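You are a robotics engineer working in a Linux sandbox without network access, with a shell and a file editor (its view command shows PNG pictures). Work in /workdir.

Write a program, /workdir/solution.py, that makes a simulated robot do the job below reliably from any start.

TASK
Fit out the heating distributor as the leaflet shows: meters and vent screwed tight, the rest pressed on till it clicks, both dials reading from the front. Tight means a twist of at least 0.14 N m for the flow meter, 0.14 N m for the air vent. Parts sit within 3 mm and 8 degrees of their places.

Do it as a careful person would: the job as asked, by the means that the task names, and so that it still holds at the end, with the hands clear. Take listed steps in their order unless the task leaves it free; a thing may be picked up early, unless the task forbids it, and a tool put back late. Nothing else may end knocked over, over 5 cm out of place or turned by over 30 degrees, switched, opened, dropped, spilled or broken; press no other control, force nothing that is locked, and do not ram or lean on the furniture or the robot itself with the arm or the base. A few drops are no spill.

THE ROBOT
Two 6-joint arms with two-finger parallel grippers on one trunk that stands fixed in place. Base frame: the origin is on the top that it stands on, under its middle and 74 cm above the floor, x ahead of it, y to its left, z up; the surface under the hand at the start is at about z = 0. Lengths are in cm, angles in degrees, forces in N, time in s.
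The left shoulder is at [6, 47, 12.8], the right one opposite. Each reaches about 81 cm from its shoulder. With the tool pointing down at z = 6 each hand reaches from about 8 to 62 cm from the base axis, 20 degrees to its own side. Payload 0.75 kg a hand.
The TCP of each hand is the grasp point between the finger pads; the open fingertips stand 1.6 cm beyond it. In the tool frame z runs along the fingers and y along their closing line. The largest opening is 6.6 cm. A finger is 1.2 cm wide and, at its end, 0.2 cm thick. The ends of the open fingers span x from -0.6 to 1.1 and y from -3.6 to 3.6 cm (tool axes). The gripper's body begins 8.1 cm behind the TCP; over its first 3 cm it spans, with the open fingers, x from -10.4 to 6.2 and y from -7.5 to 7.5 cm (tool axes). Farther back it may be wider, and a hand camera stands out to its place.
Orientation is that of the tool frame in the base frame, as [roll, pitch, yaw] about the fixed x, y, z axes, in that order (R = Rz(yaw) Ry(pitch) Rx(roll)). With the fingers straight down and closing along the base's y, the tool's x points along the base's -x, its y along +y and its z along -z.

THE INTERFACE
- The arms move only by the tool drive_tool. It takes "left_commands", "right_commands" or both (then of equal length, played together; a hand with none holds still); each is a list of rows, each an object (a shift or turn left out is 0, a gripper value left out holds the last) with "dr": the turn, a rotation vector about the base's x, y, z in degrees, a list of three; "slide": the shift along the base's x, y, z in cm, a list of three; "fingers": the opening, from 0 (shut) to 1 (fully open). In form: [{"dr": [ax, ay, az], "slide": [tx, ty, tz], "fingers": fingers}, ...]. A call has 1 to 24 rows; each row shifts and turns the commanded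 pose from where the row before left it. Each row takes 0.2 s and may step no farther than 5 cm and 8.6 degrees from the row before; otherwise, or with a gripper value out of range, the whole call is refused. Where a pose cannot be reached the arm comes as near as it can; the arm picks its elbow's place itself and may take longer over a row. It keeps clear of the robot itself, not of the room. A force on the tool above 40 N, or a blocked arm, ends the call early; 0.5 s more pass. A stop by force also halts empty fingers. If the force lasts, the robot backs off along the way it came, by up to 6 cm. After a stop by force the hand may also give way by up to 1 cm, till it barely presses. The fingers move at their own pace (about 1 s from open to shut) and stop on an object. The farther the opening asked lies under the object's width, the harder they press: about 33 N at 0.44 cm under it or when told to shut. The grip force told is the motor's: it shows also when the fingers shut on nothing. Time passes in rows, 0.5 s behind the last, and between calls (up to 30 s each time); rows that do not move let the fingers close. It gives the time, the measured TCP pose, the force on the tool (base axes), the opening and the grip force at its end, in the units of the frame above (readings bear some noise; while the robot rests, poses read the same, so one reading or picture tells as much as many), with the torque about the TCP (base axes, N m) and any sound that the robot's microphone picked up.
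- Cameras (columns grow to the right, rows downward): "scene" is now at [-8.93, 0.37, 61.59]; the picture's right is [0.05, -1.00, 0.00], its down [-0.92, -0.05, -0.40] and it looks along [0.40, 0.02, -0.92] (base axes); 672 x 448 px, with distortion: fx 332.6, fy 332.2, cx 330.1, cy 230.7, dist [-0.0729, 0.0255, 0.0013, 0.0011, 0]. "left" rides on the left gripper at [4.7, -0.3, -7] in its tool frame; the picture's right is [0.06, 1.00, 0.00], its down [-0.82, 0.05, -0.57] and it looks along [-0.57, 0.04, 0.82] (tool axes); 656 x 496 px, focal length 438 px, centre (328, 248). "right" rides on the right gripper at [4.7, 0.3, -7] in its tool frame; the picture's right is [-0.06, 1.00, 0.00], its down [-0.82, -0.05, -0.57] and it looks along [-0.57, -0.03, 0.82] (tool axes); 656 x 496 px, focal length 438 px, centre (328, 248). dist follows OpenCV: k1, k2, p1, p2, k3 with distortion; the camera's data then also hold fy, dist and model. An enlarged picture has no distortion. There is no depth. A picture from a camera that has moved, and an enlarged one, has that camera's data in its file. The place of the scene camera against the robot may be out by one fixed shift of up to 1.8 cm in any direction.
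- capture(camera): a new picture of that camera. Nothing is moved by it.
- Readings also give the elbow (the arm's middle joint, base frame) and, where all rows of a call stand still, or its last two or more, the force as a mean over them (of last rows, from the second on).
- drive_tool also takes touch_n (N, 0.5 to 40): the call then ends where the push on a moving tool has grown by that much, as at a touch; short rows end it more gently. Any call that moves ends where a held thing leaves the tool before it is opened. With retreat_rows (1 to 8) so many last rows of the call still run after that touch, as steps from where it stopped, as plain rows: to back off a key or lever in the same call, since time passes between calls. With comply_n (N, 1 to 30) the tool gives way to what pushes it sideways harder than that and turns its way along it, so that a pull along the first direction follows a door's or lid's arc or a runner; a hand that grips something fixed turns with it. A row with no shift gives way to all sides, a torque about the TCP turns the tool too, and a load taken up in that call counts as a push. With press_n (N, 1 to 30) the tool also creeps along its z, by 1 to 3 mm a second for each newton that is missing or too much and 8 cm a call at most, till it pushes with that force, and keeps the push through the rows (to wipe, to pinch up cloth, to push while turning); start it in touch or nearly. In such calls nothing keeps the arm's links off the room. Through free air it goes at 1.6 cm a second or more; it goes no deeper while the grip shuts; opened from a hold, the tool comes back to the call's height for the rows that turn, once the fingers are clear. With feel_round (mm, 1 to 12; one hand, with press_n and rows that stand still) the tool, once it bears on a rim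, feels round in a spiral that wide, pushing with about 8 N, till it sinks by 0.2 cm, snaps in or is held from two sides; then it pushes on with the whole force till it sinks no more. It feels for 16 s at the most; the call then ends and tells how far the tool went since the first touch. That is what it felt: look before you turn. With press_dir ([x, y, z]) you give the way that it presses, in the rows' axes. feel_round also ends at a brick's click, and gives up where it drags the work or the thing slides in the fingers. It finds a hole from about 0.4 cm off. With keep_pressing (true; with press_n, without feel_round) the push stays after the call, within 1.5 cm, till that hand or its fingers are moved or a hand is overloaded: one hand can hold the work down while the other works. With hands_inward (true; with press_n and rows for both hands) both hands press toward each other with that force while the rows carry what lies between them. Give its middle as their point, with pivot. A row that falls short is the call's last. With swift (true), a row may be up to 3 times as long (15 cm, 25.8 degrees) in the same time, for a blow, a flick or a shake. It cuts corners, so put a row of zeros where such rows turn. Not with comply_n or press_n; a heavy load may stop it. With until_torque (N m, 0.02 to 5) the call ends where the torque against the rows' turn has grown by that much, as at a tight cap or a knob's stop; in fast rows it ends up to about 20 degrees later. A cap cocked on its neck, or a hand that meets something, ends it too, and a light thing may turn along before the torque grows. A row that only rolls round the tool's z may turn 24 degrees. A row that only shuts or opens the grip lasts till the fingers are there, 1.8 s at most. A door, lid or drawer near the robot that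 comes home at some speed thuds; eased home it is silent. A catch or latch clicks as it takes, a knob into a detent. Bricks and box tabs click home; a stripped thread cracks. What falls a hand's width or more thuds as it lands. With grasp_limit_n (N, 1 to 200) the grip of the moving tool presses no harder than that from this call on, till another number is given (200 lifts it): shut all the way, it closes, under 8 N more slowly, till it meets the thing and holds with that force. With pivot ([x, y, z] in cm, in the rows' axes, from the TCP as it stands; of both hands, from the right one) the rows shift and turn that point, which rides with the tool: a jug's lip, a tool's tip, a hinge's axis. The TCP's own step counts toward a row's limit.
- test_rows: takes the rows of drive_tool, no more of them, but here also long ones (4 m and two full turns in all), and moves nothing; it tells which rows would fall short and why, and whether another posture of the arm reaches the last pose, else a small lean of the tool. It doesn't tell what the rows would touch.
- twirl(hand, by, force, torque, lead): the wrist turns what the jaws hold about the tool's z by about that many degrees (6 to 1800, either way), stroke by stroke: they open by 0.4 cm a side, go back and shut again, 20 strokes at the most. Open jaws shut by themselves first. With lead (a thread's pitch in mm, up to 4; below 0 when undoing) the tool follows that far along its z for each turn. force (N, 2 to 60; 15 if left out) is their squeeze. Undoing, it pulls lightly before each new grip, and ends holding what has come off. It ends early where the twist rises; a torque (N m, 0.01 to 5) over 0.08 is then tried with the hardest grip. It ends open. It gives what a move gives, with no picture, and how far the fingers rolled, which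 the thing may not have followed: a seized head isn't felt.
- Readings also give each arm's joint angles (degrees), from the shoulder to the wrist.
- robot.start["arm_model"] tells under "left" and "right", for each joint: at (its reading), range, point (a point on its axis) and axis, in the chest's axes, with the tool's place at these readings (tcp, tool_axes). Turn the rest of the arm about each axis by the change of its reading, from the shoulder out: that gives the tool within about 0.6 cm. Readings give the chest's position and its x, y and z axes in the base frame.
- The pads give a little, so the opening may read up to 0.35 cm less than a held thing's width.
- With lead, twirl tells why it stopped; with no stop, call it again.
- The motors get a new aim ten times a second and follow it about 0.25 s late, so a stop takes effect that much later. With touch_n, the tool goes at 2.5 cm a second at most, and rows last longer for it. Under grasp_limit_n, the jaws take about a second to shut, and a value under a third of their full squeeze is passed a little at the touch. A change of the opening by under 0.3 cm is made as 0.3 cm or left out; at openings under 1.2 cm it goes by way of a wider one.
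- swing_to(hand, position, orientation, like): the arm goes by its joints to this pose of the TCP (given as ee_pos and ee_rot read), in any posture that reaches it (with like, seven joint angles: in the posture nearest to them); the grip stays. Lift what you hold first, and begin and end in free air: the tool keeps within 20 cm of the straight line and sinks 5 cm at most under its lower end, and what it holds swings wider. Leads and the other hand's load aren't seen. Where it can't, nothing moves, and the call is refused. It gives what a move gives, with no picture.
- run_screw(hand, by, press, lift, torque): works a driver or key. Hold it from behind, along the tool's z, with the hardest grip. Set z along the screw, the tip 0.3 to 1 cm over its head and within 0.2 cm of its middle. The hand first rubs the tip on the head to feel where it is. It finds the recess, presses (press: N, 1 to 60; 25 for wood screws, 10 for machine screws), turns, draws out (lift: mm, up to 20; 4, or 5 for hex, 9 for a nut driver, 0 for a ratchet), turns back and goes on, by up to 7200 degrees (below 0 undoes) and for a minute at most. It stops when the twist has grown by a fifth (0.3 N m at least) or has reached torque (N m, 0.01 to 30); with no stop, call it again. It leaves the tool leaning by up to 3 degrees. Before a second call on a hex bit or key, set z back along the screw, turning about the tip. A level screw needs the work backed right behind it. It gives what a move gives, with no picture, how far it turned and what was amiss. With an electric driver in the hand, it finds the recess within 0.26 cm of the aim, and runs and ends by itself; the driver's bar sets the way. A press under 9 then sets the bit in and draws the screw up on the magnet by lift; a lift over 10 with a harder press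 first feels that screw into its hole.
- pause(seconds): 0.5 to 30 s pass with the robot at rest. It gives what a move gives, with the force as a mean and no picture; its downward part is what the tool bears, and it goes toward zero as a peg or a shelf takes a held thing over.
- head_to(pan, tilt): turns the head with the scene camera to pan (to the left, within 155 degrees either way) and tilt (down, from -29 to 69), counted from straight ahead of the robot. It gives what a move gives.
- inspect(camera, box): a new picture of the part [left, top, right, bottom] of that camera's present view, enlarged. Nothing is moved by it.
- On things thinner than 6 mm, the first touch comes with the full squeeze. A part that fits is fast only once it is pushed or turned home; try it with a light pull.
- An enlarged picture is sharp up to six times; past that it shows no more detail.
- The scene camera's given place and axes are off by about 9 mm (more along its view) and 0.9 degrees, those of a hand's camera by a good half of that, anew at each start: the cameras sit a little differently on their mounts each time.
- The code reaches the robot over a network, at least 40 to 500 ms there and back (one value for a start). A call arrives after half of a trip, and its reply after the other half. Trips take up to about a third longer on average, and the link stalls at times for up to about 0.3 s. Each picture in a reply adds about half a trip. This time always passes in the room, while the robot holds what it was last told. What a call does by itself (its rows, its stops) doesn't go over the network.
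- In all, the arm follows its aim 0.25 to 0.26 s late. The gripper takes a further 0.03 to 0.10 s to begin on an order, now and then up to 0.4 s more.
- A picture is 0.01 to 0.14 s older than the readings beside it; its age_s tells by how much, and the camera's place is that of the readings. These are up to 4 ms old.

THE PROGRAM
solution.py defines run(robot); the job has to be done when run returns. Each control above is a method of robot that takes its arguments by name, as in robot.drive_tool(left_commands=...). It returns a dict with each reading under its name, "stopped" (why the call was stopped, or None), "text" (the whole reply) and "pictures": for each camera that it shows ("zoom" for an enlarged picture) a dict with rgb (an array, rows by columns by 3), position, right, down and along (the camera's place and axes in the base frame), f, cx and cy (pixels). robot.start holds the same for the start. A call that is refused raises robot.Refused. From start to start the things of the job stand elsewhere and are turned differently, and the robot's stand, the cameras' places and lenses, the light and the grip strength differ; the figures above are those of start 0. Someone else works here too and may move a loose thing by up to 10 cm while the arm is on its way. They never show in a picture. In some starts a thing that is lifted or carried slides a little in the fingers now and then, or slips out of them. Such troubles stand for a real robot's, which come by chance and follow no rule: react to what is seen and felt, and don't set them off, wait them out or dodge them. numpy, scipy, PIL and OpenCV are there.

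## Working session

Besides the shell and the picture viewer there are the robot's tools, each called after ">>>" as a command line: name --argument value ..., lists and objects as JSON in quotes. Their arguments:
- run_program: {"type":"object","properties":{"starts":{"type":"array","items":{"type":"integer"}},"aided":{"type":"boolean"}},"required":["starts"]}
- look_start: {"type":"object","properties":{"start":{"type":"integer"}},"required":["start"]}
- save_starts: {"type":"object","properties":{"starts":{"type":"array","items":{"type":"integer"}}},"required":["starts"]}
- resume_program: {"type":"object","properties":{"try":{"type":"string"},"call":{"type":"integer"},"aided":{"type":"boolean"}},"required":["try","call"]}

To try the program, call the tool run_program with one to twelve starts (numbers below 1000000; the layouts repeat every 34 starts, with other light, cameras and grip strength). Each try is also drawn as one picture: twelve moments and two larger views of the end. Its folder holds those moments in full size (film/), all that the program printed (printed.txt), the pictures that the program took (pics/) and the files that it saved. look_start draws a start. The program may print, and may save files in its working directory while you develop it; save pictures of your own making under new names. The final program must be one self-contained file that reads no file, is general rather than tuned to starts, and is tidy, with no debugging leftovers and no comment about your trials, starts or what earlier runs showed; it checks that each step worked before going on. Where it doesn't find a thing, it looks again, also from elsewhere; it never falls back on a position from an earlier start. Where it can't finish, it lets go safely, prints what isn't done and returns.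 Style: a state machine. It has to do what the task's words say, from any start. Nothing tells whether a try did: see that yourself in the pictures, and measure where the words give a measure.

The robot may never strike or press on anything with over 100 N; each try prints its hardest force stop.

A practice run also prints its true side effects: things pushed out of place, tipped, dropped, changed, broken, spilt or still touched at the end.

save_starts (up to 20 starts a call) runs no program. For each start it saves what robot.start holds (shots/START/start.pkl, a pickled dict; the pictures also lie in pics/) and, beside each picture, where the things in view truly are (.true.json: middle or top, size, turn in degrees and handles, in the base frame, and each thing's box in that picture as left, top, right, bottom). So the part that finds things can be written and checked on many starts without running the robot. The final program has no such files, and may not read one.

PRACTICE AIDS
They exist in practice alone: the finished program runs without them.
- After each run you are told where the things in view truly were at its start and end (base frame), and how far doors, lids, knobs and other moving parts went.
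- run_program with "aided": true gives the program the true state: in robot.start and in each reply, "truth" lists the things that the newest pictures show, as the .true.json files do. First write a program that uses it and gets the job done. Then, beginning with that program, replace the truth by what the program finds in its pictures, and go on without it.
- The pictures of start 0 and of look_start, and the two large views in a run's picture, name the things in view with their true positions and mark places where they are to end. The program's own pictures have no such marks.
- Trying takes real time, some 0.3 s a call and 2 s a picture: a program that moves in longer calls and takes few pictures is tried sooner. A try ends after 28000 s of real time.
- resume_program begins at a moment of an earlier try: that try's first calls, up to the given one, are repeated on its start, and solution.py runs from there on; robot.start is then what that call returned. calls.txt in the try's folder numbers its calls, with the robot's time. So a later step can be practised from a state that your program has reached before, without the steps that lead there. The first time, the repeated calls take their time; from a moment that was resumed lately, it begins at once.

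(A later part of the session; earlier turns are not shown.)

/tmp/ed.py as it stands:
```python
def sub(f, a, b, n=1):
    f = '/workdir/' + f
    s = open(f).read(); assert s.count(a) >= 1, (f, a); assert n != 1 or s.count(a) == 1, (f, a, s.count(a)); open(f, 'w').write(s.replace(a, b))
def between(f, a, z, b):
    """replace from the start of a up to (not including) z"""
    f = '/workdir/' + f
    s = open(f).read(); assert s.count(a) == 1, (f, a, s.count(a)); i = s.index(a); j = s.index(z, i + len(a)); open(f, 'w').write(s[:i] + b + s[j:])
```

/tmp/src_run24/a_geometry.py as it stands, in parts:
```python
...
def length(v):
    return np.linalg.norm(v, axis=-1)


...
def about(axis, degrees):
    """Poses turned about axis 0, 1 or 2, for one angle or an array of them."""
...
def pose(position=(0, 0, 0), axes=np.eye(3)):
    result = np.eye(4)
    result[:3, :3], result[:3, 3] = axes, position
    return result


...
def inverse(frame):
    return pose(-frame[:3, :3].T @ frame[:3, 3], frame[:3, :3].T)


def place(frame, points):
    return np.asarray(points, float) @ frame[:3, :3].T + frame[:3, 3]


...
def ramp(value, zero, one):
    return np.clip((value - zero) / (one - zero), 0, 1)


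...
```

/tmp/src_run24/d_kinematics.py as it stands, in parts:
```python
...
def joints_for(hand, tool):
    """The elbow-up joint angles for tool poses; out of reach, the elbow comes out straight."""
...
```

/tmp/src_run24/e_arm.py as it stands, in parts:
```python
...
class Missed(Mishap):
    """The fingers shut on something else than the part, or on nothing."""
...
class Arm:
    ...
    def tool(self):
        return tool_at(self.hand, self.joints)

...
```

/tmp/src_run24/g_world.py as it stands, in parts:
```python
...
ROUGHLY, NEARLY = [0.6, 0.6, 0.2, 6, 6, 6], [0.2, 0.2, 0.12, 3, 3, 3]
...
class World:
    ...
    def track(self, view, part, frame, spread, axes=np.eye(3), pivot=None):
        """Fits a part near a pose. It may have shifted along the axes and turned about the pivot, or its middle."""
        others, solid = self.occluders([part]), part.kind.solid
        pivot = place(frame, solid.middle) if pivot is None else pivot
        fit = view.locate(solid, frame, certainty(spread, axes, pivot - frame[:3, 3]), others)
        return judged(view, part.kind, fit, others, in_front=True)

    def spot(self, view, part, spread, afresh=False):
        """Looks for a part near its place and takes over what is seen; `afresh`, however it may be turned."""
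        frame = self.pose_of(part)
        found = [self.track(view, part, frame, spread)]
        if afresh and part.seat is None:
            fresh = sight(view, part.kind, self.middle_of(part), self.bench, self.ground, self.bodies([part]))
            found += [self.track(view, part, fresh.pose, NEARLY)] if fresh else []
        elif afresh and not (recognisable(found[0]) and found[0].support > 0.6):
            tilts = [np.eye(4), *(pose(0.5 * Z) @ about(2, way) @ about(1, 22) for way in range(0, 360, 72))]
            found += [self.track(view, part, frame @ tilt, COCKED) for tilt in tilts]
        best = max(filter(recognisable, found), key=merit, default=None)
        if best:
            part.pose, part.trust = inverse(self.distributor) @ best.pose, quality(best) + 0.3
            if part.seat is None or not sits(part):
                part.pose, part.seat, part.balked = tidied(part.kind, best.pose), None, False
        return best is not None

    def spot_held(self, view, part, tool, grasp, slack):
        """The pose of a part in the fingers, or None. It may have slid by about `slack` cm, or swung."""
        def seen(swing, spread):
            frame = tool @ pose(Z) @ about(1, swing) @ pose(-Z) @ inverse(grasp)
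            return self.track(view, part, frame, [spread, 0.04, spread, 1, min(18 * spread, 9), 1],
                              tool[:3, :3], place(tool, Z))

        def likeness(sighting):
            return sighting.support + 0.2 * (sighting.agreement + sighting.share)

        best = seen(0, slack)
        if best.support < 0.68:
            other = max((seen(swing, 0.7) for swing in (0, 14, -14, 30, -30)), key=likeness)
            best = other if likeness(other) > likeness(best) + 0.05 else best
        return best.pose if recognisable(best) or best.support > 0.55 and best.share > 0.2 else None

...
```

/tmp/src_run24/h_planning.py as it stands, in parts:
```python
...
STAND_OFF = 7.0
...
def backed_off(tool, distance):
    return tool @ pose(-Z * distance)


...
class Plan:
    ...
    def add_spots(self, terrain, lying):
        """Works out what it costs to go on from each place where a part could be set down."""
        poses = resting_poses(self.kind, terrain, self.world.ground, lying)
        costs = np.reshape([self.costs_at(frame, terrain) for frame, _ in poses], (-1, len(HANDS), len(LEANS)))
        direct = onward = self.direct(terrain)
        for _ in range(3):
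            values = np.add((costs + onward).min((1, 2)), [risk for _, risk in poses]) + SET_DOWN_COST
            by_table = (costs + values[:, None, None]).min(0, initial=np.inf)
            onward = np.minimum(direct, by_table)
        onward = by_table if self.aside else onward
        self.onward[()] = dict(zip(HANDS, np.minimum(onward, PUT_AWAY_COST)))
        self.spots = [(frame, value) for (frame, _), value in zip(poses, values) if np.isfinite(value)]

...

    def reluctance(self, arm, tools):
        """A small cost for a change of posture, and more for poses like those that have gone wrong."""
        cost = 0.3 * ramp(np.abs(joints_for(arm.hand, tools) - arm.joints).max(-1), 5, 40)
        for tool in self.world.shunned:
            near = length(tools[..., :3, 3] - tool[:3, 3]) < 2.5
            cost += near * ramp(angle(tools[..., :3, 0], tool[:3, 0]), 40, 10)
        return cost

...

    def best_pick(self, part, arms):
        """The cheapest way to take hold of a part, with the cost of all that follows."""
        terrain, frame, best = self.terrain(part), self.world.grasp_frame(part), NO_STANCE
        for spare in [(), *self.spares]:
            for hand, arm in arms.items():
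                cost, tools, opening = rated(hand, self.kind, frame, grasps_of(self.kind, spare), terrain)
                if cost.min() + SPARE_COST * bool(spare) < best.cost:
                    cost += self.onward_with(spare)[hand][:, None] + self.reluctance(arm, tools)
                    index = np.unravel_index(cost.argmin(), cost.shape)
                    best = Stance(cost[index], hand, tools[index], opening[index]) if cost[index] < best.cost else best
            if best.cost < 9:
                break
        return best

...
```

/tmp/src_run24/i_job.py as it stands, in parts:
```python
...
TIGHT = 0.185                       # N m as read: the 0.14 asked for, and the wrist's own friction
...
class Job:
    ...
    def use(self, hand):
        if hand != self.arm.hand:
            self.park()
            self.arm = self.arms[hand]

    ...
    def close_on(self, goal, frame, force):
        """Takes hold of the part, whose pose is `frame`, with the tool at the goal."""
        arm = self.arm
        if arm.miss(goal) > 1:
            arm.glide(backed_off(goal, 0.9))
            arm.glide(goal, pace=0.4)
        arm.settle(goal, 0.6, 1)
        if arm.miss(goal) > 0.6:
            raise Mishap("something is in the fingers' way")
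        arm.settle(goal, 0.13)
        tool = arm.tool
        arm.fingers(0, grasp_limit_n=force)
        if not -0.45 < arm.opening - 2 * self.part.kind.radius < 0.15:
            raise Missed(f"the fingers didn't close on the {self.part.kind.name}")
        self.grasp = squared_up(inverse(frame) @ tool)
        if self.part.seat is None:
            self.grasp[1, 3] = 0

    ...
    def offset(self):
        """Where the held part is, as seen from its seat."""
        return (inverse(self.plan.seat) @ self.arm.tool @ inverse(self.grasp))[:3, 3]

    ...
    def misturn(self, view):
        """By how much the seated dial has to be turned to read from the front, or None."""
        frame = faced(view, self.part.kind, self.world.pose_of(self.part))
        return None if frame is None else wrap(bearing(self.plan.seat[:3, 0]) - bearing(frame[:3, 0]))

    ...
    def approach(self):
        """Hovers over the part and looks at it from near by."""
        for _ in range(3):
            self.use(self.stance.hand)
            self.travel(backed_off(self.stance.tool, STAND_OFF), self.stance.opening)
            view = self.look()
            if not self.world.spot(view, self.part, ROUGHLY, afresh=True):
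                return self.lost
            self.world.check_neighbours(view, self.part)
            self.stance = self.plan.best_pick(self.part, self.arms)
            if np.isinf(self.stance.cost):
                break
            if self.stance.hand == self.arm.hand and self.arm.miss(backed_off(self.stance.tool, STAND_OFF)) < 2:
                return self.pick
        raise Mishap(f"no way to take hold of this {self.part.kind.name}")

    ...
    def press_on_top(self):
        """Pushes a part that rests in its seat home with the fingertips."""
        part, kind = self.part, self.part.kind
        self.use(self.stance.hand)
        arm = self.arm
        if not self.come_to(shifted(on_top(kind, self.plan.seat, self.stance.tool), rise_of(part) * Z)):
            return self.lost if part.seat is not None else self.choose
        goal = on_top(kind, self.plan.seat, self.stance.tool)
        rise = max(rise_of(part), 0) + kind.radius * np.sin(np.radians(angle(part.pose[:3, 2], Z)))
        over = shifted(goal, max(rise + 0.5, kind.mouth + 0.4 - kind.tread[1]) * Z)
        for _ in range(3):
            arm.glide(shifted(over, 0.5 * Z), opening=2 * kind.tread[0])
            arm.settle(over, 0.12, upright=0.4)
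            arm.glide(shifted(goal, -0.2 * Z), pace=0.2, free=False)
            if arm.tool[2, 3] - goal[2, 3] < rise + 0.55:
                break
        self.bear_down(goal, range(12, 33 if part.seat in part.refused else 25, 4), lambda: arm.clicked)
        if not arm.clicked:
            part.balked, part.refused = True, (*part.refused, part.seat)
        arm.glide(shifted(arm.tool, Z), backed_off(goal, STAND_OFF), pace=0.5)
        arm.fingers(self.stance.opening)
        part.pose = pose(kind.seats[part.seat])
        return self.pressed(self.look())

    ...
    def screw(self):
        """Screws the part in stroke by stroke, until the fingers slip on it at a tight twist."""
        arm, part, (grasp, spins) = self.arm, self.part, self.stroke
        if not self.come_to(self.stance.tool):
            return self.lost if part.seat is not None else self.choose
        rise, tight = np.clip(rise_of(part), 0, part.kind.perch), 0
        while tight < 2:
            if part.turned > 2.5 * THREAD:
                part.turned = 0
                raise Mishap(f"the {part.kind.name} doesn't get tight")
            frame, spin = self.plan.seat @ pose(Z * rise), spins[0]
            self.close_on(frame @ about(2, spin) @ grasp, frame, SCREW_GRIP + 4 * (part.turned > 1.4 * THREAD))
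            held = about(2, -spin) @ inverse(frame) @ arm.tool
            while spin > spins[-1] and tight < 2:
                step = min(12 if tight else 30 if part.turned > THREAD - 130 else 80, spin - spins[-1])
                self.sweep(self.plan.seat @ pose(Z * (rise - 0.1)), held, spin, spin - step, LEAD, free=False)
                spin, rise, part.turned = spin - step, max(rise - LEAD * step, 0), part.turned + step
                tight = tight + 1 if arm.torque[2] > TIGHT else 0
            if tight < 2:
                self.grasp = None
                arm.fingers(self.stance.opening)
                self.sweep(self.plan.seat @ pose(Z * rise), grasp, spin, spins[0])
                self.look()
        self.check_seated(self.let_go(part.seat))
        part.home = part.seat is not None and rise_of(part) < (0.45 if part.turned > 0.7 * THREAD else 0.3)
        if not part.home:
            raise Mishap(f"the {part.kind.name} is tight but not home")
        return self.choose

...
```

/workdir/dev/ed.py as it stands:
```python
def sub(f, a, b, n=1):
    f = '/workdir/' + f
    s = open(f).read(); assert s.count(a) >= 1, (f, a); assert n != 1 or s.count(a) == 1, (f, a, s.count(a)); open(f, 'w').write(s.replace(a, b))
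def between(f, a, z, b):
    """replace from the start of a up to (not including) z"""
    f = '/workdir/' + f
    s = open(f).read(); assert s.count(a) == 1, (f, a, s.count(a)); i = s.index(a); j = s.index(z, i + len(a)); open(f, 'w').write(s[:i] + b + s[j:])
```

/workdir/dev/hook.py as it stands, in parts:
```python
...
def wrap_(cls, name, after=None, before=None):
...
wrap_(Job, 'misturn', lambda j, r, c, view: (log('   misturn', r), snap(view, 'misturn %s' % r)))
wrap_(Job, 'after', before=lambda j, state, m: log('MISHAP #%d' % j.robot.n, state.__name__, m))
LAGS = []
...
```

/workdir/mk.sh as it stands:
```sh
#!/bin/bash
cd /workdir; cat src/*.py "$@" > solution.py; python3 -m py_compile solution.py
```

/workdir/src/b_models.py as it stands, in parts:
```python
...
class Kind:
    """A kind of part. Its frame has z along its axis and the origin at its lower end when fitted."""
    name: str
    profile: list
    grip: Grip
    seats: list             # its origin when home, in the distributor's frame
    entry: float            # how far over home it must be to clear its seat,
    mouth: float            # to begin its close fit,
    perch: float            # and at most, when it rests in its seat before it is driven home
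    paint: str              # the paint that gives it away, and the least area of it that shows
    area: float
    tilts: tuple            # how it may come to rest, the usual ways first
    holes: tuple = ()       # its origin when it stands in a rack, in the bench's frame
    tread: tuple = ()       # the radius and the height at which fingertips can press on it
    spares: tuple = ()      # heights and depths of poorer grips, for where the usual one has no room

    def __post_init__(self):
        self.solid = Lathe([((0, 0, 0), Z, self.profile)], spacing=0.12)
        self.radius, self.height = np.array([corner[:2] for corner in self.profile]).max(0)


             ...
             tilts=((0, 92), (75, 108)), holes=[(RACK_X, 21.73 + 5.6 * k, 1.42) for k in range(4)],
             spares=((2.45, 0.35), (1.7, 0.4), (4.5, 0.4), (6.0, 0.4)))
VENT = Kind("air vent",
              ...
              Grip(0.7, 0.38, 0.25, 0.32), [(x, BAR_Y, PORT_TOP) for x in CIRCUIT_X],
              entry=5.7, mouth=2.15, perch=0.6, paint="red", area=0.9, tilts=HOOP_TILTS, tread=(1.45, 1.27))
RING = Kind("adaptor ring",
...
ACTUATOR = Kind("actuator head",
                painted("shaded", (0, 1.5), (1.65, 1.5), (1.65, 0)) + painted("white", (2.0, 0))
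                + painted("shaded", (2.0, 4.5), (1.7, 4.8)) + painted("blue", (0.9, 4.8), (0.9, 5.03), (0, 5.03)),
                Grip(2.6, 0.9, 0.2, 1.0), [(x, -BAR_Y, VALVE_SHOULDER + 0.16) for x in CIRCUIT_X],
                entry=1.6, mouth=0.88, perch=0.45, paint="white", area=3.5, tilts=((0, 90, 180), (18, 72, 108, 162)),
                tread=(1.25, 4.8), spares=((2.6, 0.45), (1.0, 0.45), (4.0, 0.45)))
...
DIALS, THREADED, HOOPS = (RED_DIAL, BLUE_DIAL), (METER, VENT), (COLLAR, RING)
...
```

```bash
cd /workdir && cat src/c_vision.py
```

```text
# ------------------------------------------------------------------ pictures

Fit = namedtuple("Fit", "pose support count information")


def redrawn(picture, focal, centre, size):
    """A picture as a lens without distortion would have taken it."""
    lens = np.array([[picture["f"], 0, picture["cx"] - 0.5],
                     [0, picture.get("fy", picture["f"]), picture["cy"] - 0.5], [0, 0, 1]])
    ideal = np.array([[focal, 0, centre[0]], [0, focal, centre[1]], [0, 0, 1]])
    maps = cv2.initUndistortRectifyMap(lens, np.array(picture.get("dist", [0] * 5), float), None, ideal,
                                       tuple(size), cv2.CV_32FC1)
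    return cv2.remap(picture["rgb"], *maps, cv2.INTER_CUBIC)


def mosaic(whole, tiles, zoom=2.7):
    """One sharp picture from a plain one and enlargements of it, matched in exposure."""
    focal = whole["f"] * zoom
    corners = np.array([(np.array(corner) - (tile["cx"], tile["cy"])) * focal / tile["f"]
                        for tile in tiles for corner in ((0, 0), tile["rgb"].shape[1::-1])])
    centre, size = -corners.min(0), np.ptp(corners, axis=0).astype(int)
    rough = redrawn(whole, focal, centre, size)
    sharp = rough.astype(np.float32)
    for tile in tiles:
        part = redrawn(tile, focal, centre, size)
        inside = cv2.erode(part.any(2).astype(np.uint8), np.ones((5, 5))) > 0
        a, b = rough[inside][::7].astype(float), part[inside][::7].astype(float)
        fair = (np.minimum(a, b).min(1) > 20) & (np.maximum(a, b).max(1) < 250)
        sharp[inside] = part[inside] * np.median(a[fair] / b[fair], 0)
    return {"rgb": sharp, "f": focal, "cx": centre[0] + 0.5, "cy": centre[1] + 0.5}


def grain_of(tone):
    """The direction across the edges at each pixel, as a vector of up to unit length at twice the angle."""
    gx, gy = cv2.Sobel(tone, -1, 1, 0) / 8, cv2.Sobel(tone, -1, 0, 1) / 8
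    grain = np.dstack([np.sum(gx * gx - gy * gy, 2), np.sum(2 * gx * gy, 2)])
    return grain / (length(grain)[..., None] + 0.06 ** 2)


class View:
    """A picture and the true pose of its camera."""

    def __init__(self, picture, camera, source=None):
        self.rgb, self.camera = picture["rgb"], camera
        self.source = source    # the camera's name and what the robot told of its place
        self.riders = []        # bodies that block the view, in the camera's frame
        self.focal = picture["f"]
        self.centre = np.array([picture["cx"], picture["cy"]], float) - 0.5
        if np.any(picture.get("dist", 0)):
            self.rgb = redrawn(picture, self.focal, self.centre, self.rgb.shape[1::-1])
        self.size = np.array(self.rgb.shape[1::-1])
        self.colours = cv2.GaussianBlur(self.rgb.astype(np.float32), (0, 0), 0.7)
        self.tone = np.log(self.colours + 25)
        self.gain = np.ones(3, np.float32)

    @property
    def eye(self):
        return self.camera[:3, 3]

    @property
    def blockers(self):
        return [Body(solid, self.camera @ frame) for solid, frame in self.riders]

    def pixels(self, points):
        local = place(inverse(self.camera), points)
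        return local[..., :2] / np.maximum(local[..., 2:], 1e-3) * self.focal + self.centre

    def rays(self, pixels):
        flat = (np.asarray(pixels, float) - self.centre) / self.focal
        return unit(np.concatenate([flat, np.ones_like(flat[..., :1])], -1)) @ self.camera[:3, :3].T

    def at_height(self, pixels, height):
        rays = self.rays(pixels)
        return self.eye + rays * ((height - self.eye[2]) / np.minimum(rays[..., 2], -1e-3))[..., None]

    def scale(self, point):
        """Pixels per cm at a point."""
        return self.focal / max((point - self.eye) @ self.camera[:3, 2], 1.0)

    def shows(self, points, others=(), border=4):
        pixels, span = self.pixels(points), length(points - self.eye)
        seen = np.all((pixels > border) & (pixels < self.size - 1 - border), 1)
        rays = unit(points[seen] - self.eye)
        seen[seen] = first_hit([*self.blockers, *others], self.eye, rays) > span[seen] - 0.25
        return seen

    def sample(self, points):
        """The colours at an array of points, in rows and columns."""
        return cv2.remap(self.colours, self.pixels(points).astype(np.float32), None, cv2.INTER_LINEAR) / self.gain

    def bare(self, points, others):
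        """Whether the lines of sight through these points are in the picture and meet none of the bodies."""
        flat = points.reshape(-1, 3)
        pixels = self.pixels(flat)
        seen = np.all((pixels > 2) & (pixels < self.size - 3), 1)
        seen[seen] = np.isinf(first_hit([*self.blockers, *others], self.eye, unit(flat[seen] - self.eye)))
        return seen.reshape(points.shape[:-1])

    def across(self, point, reach, spacing):
        """A square grid of points round this one, facing the camera, and the grid's axes."""
        axes = turn_between(self.camera[:3, 2], unit(point - self.eye)) @ self.camera[:3, :3]
        steps = np.arange(-round(reach / spacing), round(reach / spacing) + 1) * spacing
        return point + grid(steps, steps) @ axes[:, :2].T, axes

    def open_edges(self, solid, frame, others):
        """The edge samples of a solid that nothing hides, in the solid's own frame."""
        eye = place(inverse(frame), self.eye)
        points, tangents = solid.edges(eye)
        seen = self.shows(place(frame, points), others)
        points, tangents = points[seen], tangents[seen]
        seen = solid.depth(eye, unit(points - eye)) > length(points - eye) - 0.25
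        return points[seen], tangents[seen]

    def outline(self, frame, points, tangents):
        """Pixels and normals of edge samples, and how a twist moves them along the normals."""
        world = place(frame, points)
        pixels = self.pixels(world)
        run = unit(self.pixels(place(frame, points + 1e-3 * tangents)) - pixels)
        normals = np.c_[-run[:, 1], run[:, 0]]
        depth = (world - self.eye) @ self.camera[:3, 2]
        slope = np.c_[normals * self.focal, -np.sum(normals * (pixels - self.centre), 1)]
        slope = slope @ self.camera[:3, :3].T / depth[:, None]
        return pixels, normals, np.c_[slope, np.radians(np.cross(world - frame[:3, 3], slope))]

    def steps_across(self, pixels, normals, reach):
        """Offsets and weights of the colour steps along each normal."""
        offsets = np.arange(-reach - 2, reach + 3)
        side, strip = np.c_[normals[:, 1], -normals[:, 0]], 0
        for k in (-1.5, 0, 1.5):
            grid = (pixels + k * side)[:, None] + offsets[None, :, None] * normals[:, None]
            strip = strip + cv2.remap(self.tone, grid.astype(np.float32), None, cv2.INTER_LINEAR,
                                      borderMode=cv2.BORDER_REPLICATE)
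        step = length(strip[:, 2:] - strip[:, :-2]) / 6
        a, b, c = step[:, :-2], step[:, 1:-1], step[:, 2:]
        peak = (b >= a) & (b > c)
        fine = np.where(peak, 0.5 * (a - c) / np.minimum(a - 2 * b + c, -1e-9), 0)
        return offsets[2:-2] + fine, np.where(peak, b ** 2 / (b ** 2 + 0.05 ** 2), 0)

    def refine(self, solid, expected, prior, others=(), start=None, widths=(3, 2, 1.4, 1, 1)):
        """Draws the solid's edges onto the picture's, held to the expected pose by the prior."""
        frame = expected if start is None else start
        for stage, width in enumerate(widths):
            if stage in (0, len(widths) - 2):
                points, tangents = self.open_edges(solid, frame, others)
                if len(points) < 15:
                    return Fit(frame, 0.0, 0, np.zeros((6, 6)))
            pixels, normals, motion = self.outline(frame, points, tangents)
            offsets, weights = self.steps_across(pixels, normals, int(2.5 * width + 2))
            astray, twist = twist_to(expected, frame), np.zeros(6)
            for _ in range(5):
                pull = weights * np.exp(-0.5 * ((offsets - (motion @ twist)[:, None]) / width) ** 2)
                total = pull.sum(1)
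                weighted = motion.T * (total / (total + 0.3) / (6 * width ** 2))
                information = weighted @ motion
                aims = np.sum(pull * offsets, 1) / (total + 1e-9)
                twist = np.linalg.solve(information + prior, weighted @ aims - prior @ astray)
            frame = nudged(frame, twist)
        return Fit(frame, np.minimum(total, 1).mean(), len(points), information)

    def guesses(self, solid, frame, others, reach, spins=(0,), zooms=(1,)):
        """Poses near this one whose edges best match the picture's edge directions."""
        points, tangents = self.open_edges(solid, frame, others)
        if len(points) < 15:
            return []
        grain = cv2.GaussianBlur(grain_of(cv2.pyrDown(self.tone)), (0, 0), 1.0)
        reach, rim = int(reach / 2) + 1, 30
        grain = np.pad(grain.astype(np.float32), [(reach + rim,) * 2] * 2 + [(0, 0)])
        middle = place(frame, points).mean(0)
        ray, found = middle - self.eye, []
        for spin, zoom in itertools.product(spins, zooms):
            trial = pose(self.eye + ray * zoom, turn(unit(ray) * spin)) @ shifted(frame, -middle)
            pixels, normals, _ = self.outline(trial, points, tangents)
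            cells = np.clip(np.round(pixels / 2).astype(int) + rim, 0, self.size // 2 + 2 * rim - 1)
            low, high = cells.min(0), cells.max(0) + 1
            stamp = np.zeros((*(high - low)[::-1], 2), np.float32)
            np.add.at(stamp, tuple((cells - low).T[::-1]),
                      np.c_[normals[:, 0] ** 2 - normals[:, 1] ** 2, 2 * normals[:, 0] * normals[:, 1]])
            window = grain[low[1]:high[1] + 2 * reach, low[0]:high[0] + 2 * reach]
            _, best, _, where = cv2.minMaxLoc(cv2.matchTemplate(window, stamp, cv2.TM_CCORR))
            aim = self.rays(self.pixels(middle) + 2.0 * (np.array(where) - reach))
            found.append((best, pose(self.eye, turn_between(unit(ray), aim)) @ shifted(trial, -self.eye)))
        return [guess for _, guess in sorted(found, key=lambda pair: -pair[0])[:3]]

    def locate(self, solid, expected, prior, others=(), start=None):
        """Fits a solid, searching as widely as the prior leaves open."""
        points, tangents = self.open_edges(solid, expected, others)
        if len(points) < 15:
            return Fit(expected, 0.0, 0, np.zeros((6, 6)))
        motion, spread = self.outline(expected, points, tangents)[2], np.linalg.inv(prior)
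        reach = 2 * np.sqrt(np.percentile(np.sum(motion @ spread * motion, 1), 80))
        starts = [expected if start is None else start]
        if reach > 6 and start is None:
            wide = reach > 40
            starts += self.guesses(solid, expected, others, min(reach, 120),
                                   (-6, -4, -2, 0, 2, 4, 6) if wide else (0,), (0.96, 1, 1.04) if wide else (1,))
        fits = [self.refine(solid, expected, prior, others, start) for start in starts]
        return max(fits, key=lambda fit: fit.support * min(1, fit.count / len(points)))
```

```bash
cd /workdir/dev && cat > e1.py <<'E'
from ed import *
# 1
sub('src/g_world.py', """            found += [self.track(view, part, fresh.pose, NEARLY)] if fresh else []
""", """            if fresh:
                fresh = self.track(view, part, fresh.pose, NEARLY)
                found.append(fresh._replace(evidence=0.85 * fresh.evidence))
""")
sub('src/h_planning.py', """    def reluctance(self, arm, tools):
        \"\"\"A small cost for a change of posture, and more for poses like those that have gone wrong.\"\"\"
        cost = 0.3 * ramp(np.abs(joints_for(arm.hand, tools) - arm.joints).max(-1), 5, 40)
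""", """    def reluctance(self, arm, tools, inertia=0.3):
        \"\"\"A cost for a change of posture, and for poses like those that have gone wrong.\"\"\"
        cost = inertia * ramp(np.abs(joints_for(arm.hand, backed_off(tools, STAND_OFF)) - arm.joints).max(-1), 5, 40)
""")
sub('src/h_planning.py', "def best_pick(self, part, arms):", "def best_pick(self, part, arms, inertia=0.3):")
sub('src/h_planning.py', "[hand][:, None] + self.reluctance(arm, tools)", "[hand][:, None] + self.reluctance(arm, tools, inertia)")
sub('src/i_job.py', """        for _ in range(3):
            self.use(self.stance.hand)
""", """        for inertia in (0.4, 1.5, 4, 8):
            self.use(self.stance.hand)
""")
sub('src/i_job.py', """            self.stance = self.plan.best_pick(self.part, self.arms)
""", """            self.stance = self.plan.best_pick(self.part, self.arms, inertia)
""")
# 2
sub('src/b_models.py', """    spares: tuple = ()      # heights and depths of poorer grips, for where the usual one has no room
""", """    spares: tuple = ()      # heights and depths of poorer grips, for where the usual one has no room
    neck: float = 0.0       # the radius of a slimmer length that it can be held by
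""")
sub('src/b_models.py', "(4.5, 0.4), (6.0, 0.4)))", "(4.5, 0.4), (6.0, 0.4)), neck=0.69)")
sub('src/i_job.py', """        if not -0.45 < arm.opening - 2 * self.part.kind.radius < 0.15:
            raise Missed(f"the fingers didn't close on the {self.part.kind.name}")
""", """        if not 2 * (kind.neck or kind.radius) - 0.45 < arm.opening < 2 * kind.radius + 0.15:
            raise Missed(f"the fingers didn't close on the {kind.name}")
""")
sub('src/i_job.py', """with the tool at the goal.\"\"\"
        arm = self.arm
""", """with the tool at the goal.\"\"\"
        arm, kind = self.arm, self.part.kind
""")
# 3
between('src/g_world.py', "        def seen(swing, spread):", "        def likeness", '''        def seen(spread, swing=0, slide=0):
            frame = tool @ pose(Z) @ about(1, swing) @ pose(-Z) @ inverse(grasp) @ pose(Z * slide)
            return self.track(view, part, frame, [spread, 0.04, spread, 1, min(18 * spread, 9), 1],
                              tool[:3, :3], place(tool, Z))

''')
between('src/g_world.py', "        best = seen(0, slack)", "            best = other if", '''        best = seen(slack)
        if best.support < 0.68:
            others = [seen(0.7, swing=swing) for swing in (0, 14, -14, 30, -30)]
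            others += [seen(0.7, slide=slide) for slide in (1.6, -1.6, -3.2) if abs(slide) < part.kind.height - 3]
            other = max(others, key=likeness)
''')
# 4
sub('src/b_models.py', "tread=(1.45, 1.27)", "tread=(1.4, 1.27)")
sub('src/i_job.py', """        if not arm.clicked:
            part.balked, part.refused = True, (*part.refused, part.seat)
""", """        part.home = arm.clicked
        if not part.home:
            part.balked, part.refused = kind is ACTUATOR or part.seat in part.refused, (*part.refused, part.seat)
            self.world.shunned.append(self.stance.tool)
""")
# 5
sub('src/i_job.py', """                tight = tight + 1 if arm.torque[2] > TIGHT else 0
""", """                tight = tight + 1 if arm.torque[2] > TIGHT else 0
                if length(self.offset()[:2]) > 0.28:
                    break
""")
E
python3 e1.py; cd ..; ls runs/024_start0 | grep -v '^v[0-9]\|^d[0-9]'; W=200 ./L 24 0 | grep -A14 "^FACE" | tail -60
```

```text
calls.txt
film
film.png
lags.pkl
log.txt
pics
printed.txt
solution.py
FACE #1010 t1519 cpu124 ('red dial', 0) left sb0.6
 spot #1012 True sup 0.90 agr 0.95 shr 1.00 n1 moved [0. -0. -0.04] 0 tilt 1 seat [0.04 -0.01 0.64] 
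 misturn -140.1095801952997
 settle 0 [0.04 -0.04 -0.03]
 shut #1016 tool moved [-0.01 0. -0.04] F [-1.1, -0.2, -0.5] T [-0.13, -0.19, -0.03] w 3.85/32
 sweep 70>-70 turned 0 off [0.02 -0. 0.02] F [4.7, -5.8, 1.6] T [-0.05, -0.07, 0.01] w 3.85/33
 misturn -0.05012119913862989
PRESS #1018 t1533 cpu125 ('red dial', 0) left sb0.6
 push -6.0 rel [0. 0.01 0.1] [-0.06 -0.09] F [6.7, -5.8, 10.7] T [0.01, 0.23, 0.01] w 3.85/33
 #1020 drive_tool heard: snap
 push -11.0 rel [0.01 0.03 -0.07] [0.03 -0.05] F [4.5, -5.5, 13.9] T [-0.15, -0.11, 0.02] w 3.85/33
 spot #1023 True sup 0.91 agr 0.98 shr 1.00 n1 moved [-0.04 -0.03 0.05] 1 tilt 1 seat [0.05 -0.01 0.05] 
CHOOSE #1023 t1537 cpu125 ('red dial', 0) left sb0.6
APPROACH #1023 t1537 cpu125 ('blue dial', 0) left sb0.0 at [42.07 -25.69 2.9] tilt 8 cost 6.1 right slant 8 open 5.1 elbow 92
 spot #1026 True sup 0.75 agr 0.66 shr 1.00 n2 moved [1.12 -0.19 -0.55] 43 tilt 51 
--
FACE #1065 t1595 cpu127 ('blue dial', 0) left sb0.6
 spot #1067 True sup 0.91 agr 0.93 shr 1.00 n1 moved [0.01 0.02 -0.04] 0 tilt 0 seat [0.03 0.01 0.63] 
 misturn -12.936717376834082
 settle 0 [-0.03 0.01 -0.02]
 shut #1071 tool moved [-0.01 0.02 -0.04] F [0.5, -0.6, 0.6] T [-0.14, 0.02, 0.0] w 3.83/34
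 sweep 6>-6 turned 0 off [0. -0.01 0.01] F [0.9, -1.4, 0.1] T [-0.24, -0.24, 0.04] w 3.83/34
 misturn -1.379270290500699
PRESS #1073 t1603 cpu127 ('blue dial', 0) left sb0.6
 push -6.0 rel [-0.09 -0. 0.18] [-0.04 0.06] F [4.5, -5.1, 11.9] T [0.12, 0.21, 0.09] w 3.83/33
 #1075 drive_tool heard: snap
 push -11.0 rel [-0.06 -0.03 0.03] [-0.04 0.05] F [2.3, -3.0, 16.5] T [0.07, 0.16, 0.03] w 3.83/33
 spot #1078 True sup 0.91 agr 0.92 shr 1.00 n1 moved [0.04 -0.09 0.06] 0 tilt 0 seat [0.03 0.01 0.09] 
CHOOSE #1078 t1608 cpu128 ('blue dial', 0) left sb0.6
FINISH #1078 t1608 cpu128 ('blue dial', 0) left sb0.6
END #1079 t1612 cpu128 mem270 [0.02 0.2 -0.36 -1.41 0.52 1.09 0.5 0.12 0.3 -2.75 1.5 -1.58 0.17 -0.12 -0.64 0.1 0.05 -0.29 0.32 -0.11 0.39 0.1 -0.14 0.28 -0.9 -0.78 -0.36 -0.57
```

```bash
cd /workdir/dev && python3 - <<'E'
from ed import *
sub('dev/hook.py', "wrap_(Job, 'after',", "wrap_(Job, 'pressed', lambda j, r, c, view: j.part.kind in DIALS and j.part.seat is not None and j.misturn(view))\nwrap_(Job, 'after',")
E
cd .. && ./mk.sh dev/hook.py && cd dev && timeout 500 python3 t_plan.py 2>&1 | tail -8
```

```text
6 15s/25 met:L6[40/40]r(320) met:L4[29/29]r(320) met:L4[19/19]r(320) met:L8[27/64]l(320) ven:R4[29/29]l(320) col:L5[0/0]>R3[0/0]! col:L5[4/4]>R3[0/0]! col:L6[7/29]r-5 col:L6[1/34]>L4[4/4]! rin:L3[0/0]>R1[4/4]! rin:L4[0/0]>R2[4/4]! rin:L5[19/19]r10 rin:L3[9/9]! hea:R9[40/50]>L2[10/10]! hea:R9[45/45]r10 hea:R2[4/4]! hea:R7[26/65]r-5 dia:R3[4/4]r(180) dia:R3[4/4]r(160)
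7 10s/23 met:L8[29/30]r-10(140) met:L5[25/25]r(320) met:L4[14/14]r(320) met:L8[26/69]r(320) ven:R11[25/25]r-10(70) col:R8[29/29]r10 col:L7[25/25]r-5 col:L6[19/19]r-5 col:L4[4/4]! rin:L3[0/0]>R1[4/4]! rin:L3[0/0]>R1[4/4]! rin:L3[0/0]>R1[4/4]! rin:L3[19/19]r hea:R9[11/4]~R5[45/45]r hea:R5[30/59]r hea:R6[44/54]r hea:R5[45/44]r dia:R3[4/4]l(200) dia:R3[0/0]r(160)
9 7s/23 met:L6[40/40]r(320) met:L4[29/29]r(320) met:L4[19/19]r(320) met:L4[9/10]l(320) ven:none col:L5[0/0]>R3[0/0]! col:L5[0/0]>R3[0/0]! col:L6[19/19]r-5 col:L7[3/39]l-5 rin:L2[0/0]>R0[0/0]! rin:L2[0/0]>R0[0/0]! rin:L2[9/10]! rin:L0[0/0]! hea:L8[48/39]l hea:R5[33/55]r hea:R5[40/50]r hea:R5[31/54]r dia:R7[14/14]>L3[0/0]l(200) dia:R5[19/19]l(160)
11 9s/25 met:L9[29/59]r(320) met:L4[29/29]r(320) met:L4[19/19]r(320) met:L3[9/9]l(320) ven:R2[0/0]r(320) col:L5[0/0]>R3[0/0]! col:L5[0/0]>R3[0/0]! col:L6[19/19]r-5 col:L5[36/9]! rin:L2[0/0]>R0[0/0]! rin:L2[0/0]>R0[0/0]! rin:L3[6/34]r rin:none hea:R8[9/10]~R5[34/55]l hea:R6[15/75]r hea:R5[41/50]r hea:R9[24/24]~R5[39/50]r dia:R5[0/0]>L3[0/0]l(180) dia:R5[19/19]l(160)
13 9s/25 met:L5[36/40]r(320) met:L4[29/29]r(320) met:L4[19/19]r(320) met:L4[9/10]l(320) ven:R2[0/0]r(320) col:L5[0/0]>R3[0/0]! col:L5[0/0]>R3[0/0]! col:L6[1/29]r-5 col:L6[3/30]l-5 rin:L2[0/0]>R0[0/0]! rin:L2[0/0]>R0[0/0]! rin:L2[9/9]! rin:L0[0/0]! hea:R5[22/65]l hea:R5[35/54]r hea:R5[29/60]r hea:R5[34/54]r dia:R5[0/0]>L3[0/0]l(180) dia:R15[40/50]~L7[40/49]l(160)
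14 12s/25 met:L5[40/40]r(320) met:L4[29/29]r(320) met:L7[29/59]r(320) met:L12[0/0]~L6[34/55]l(320) ven:R2[0/0]r(320) col:L5[0/0]>R3[0/0]! col:L5[0/0]>R3[0/0]! col:L6[19/19]r-5 col:L7[3/39]l-5 rin:L2[0/0]>R0[0/0]! rin:L2[0/0]>R0[0/0]! rin:L2[10/10]! rin:none hea:R5[41/49]l hea:R5[44/45]r hea:R5[30/59]r hea:R8[14/14]~R5[45/45]r dia:R6[0/0]>L3[0/0]l(190) dia:R6[19/19]l(160)
15 21s/25 met:L6[40/39]r(320) met:L4[29/29]r(320) met:L4[19/19]r(320) met:L12[0/0]~L7[30/59]l(320) ven:R2[0/0]r(330) col:L5[0/0]>R3[0/0]! col:L5[0/0]>R3[0/0]! col:L6[6/29]r-5 col:L4[4/4]! rin:L2[0/0]>R0[0/0]! rin:L2[0/0]>R0[0/0]! rin:L2[10/9]! rin:none hea:R5[33/54]l hea:R5[40/50]r hea:R7[23/70]r hea:R10[20/4]~R5[30/59]r dia:R5[4/4]>L3[0/0]l(180) dia:R5[19/19]l(160)
16 14s/24 met:L6[40/40]r(320) met:L4[29/30]r(320) met:L4[19/19]r(320) met:L8[44/65]l(320) ven:R2[0/0]r(320) col:L5[0/0]>R3[0/0]! col:L5[0/0]>R3[0/0]! col:L6[4/29]r-5 col:L6[18/25]l-5 rin:L2[0/0]>R0[0/0]! rin:L2[0/0]>R0[0/0]! rin:L2[10/10]! rin:L0[0/0]! hea:R7[18/74]l hea:R5[37/50]r hea:R5[28/60]r hea:R5[42/49]r dia:R6[0/0]>L3[0/0]l(200) dia:R5[19/19]l(160)
```

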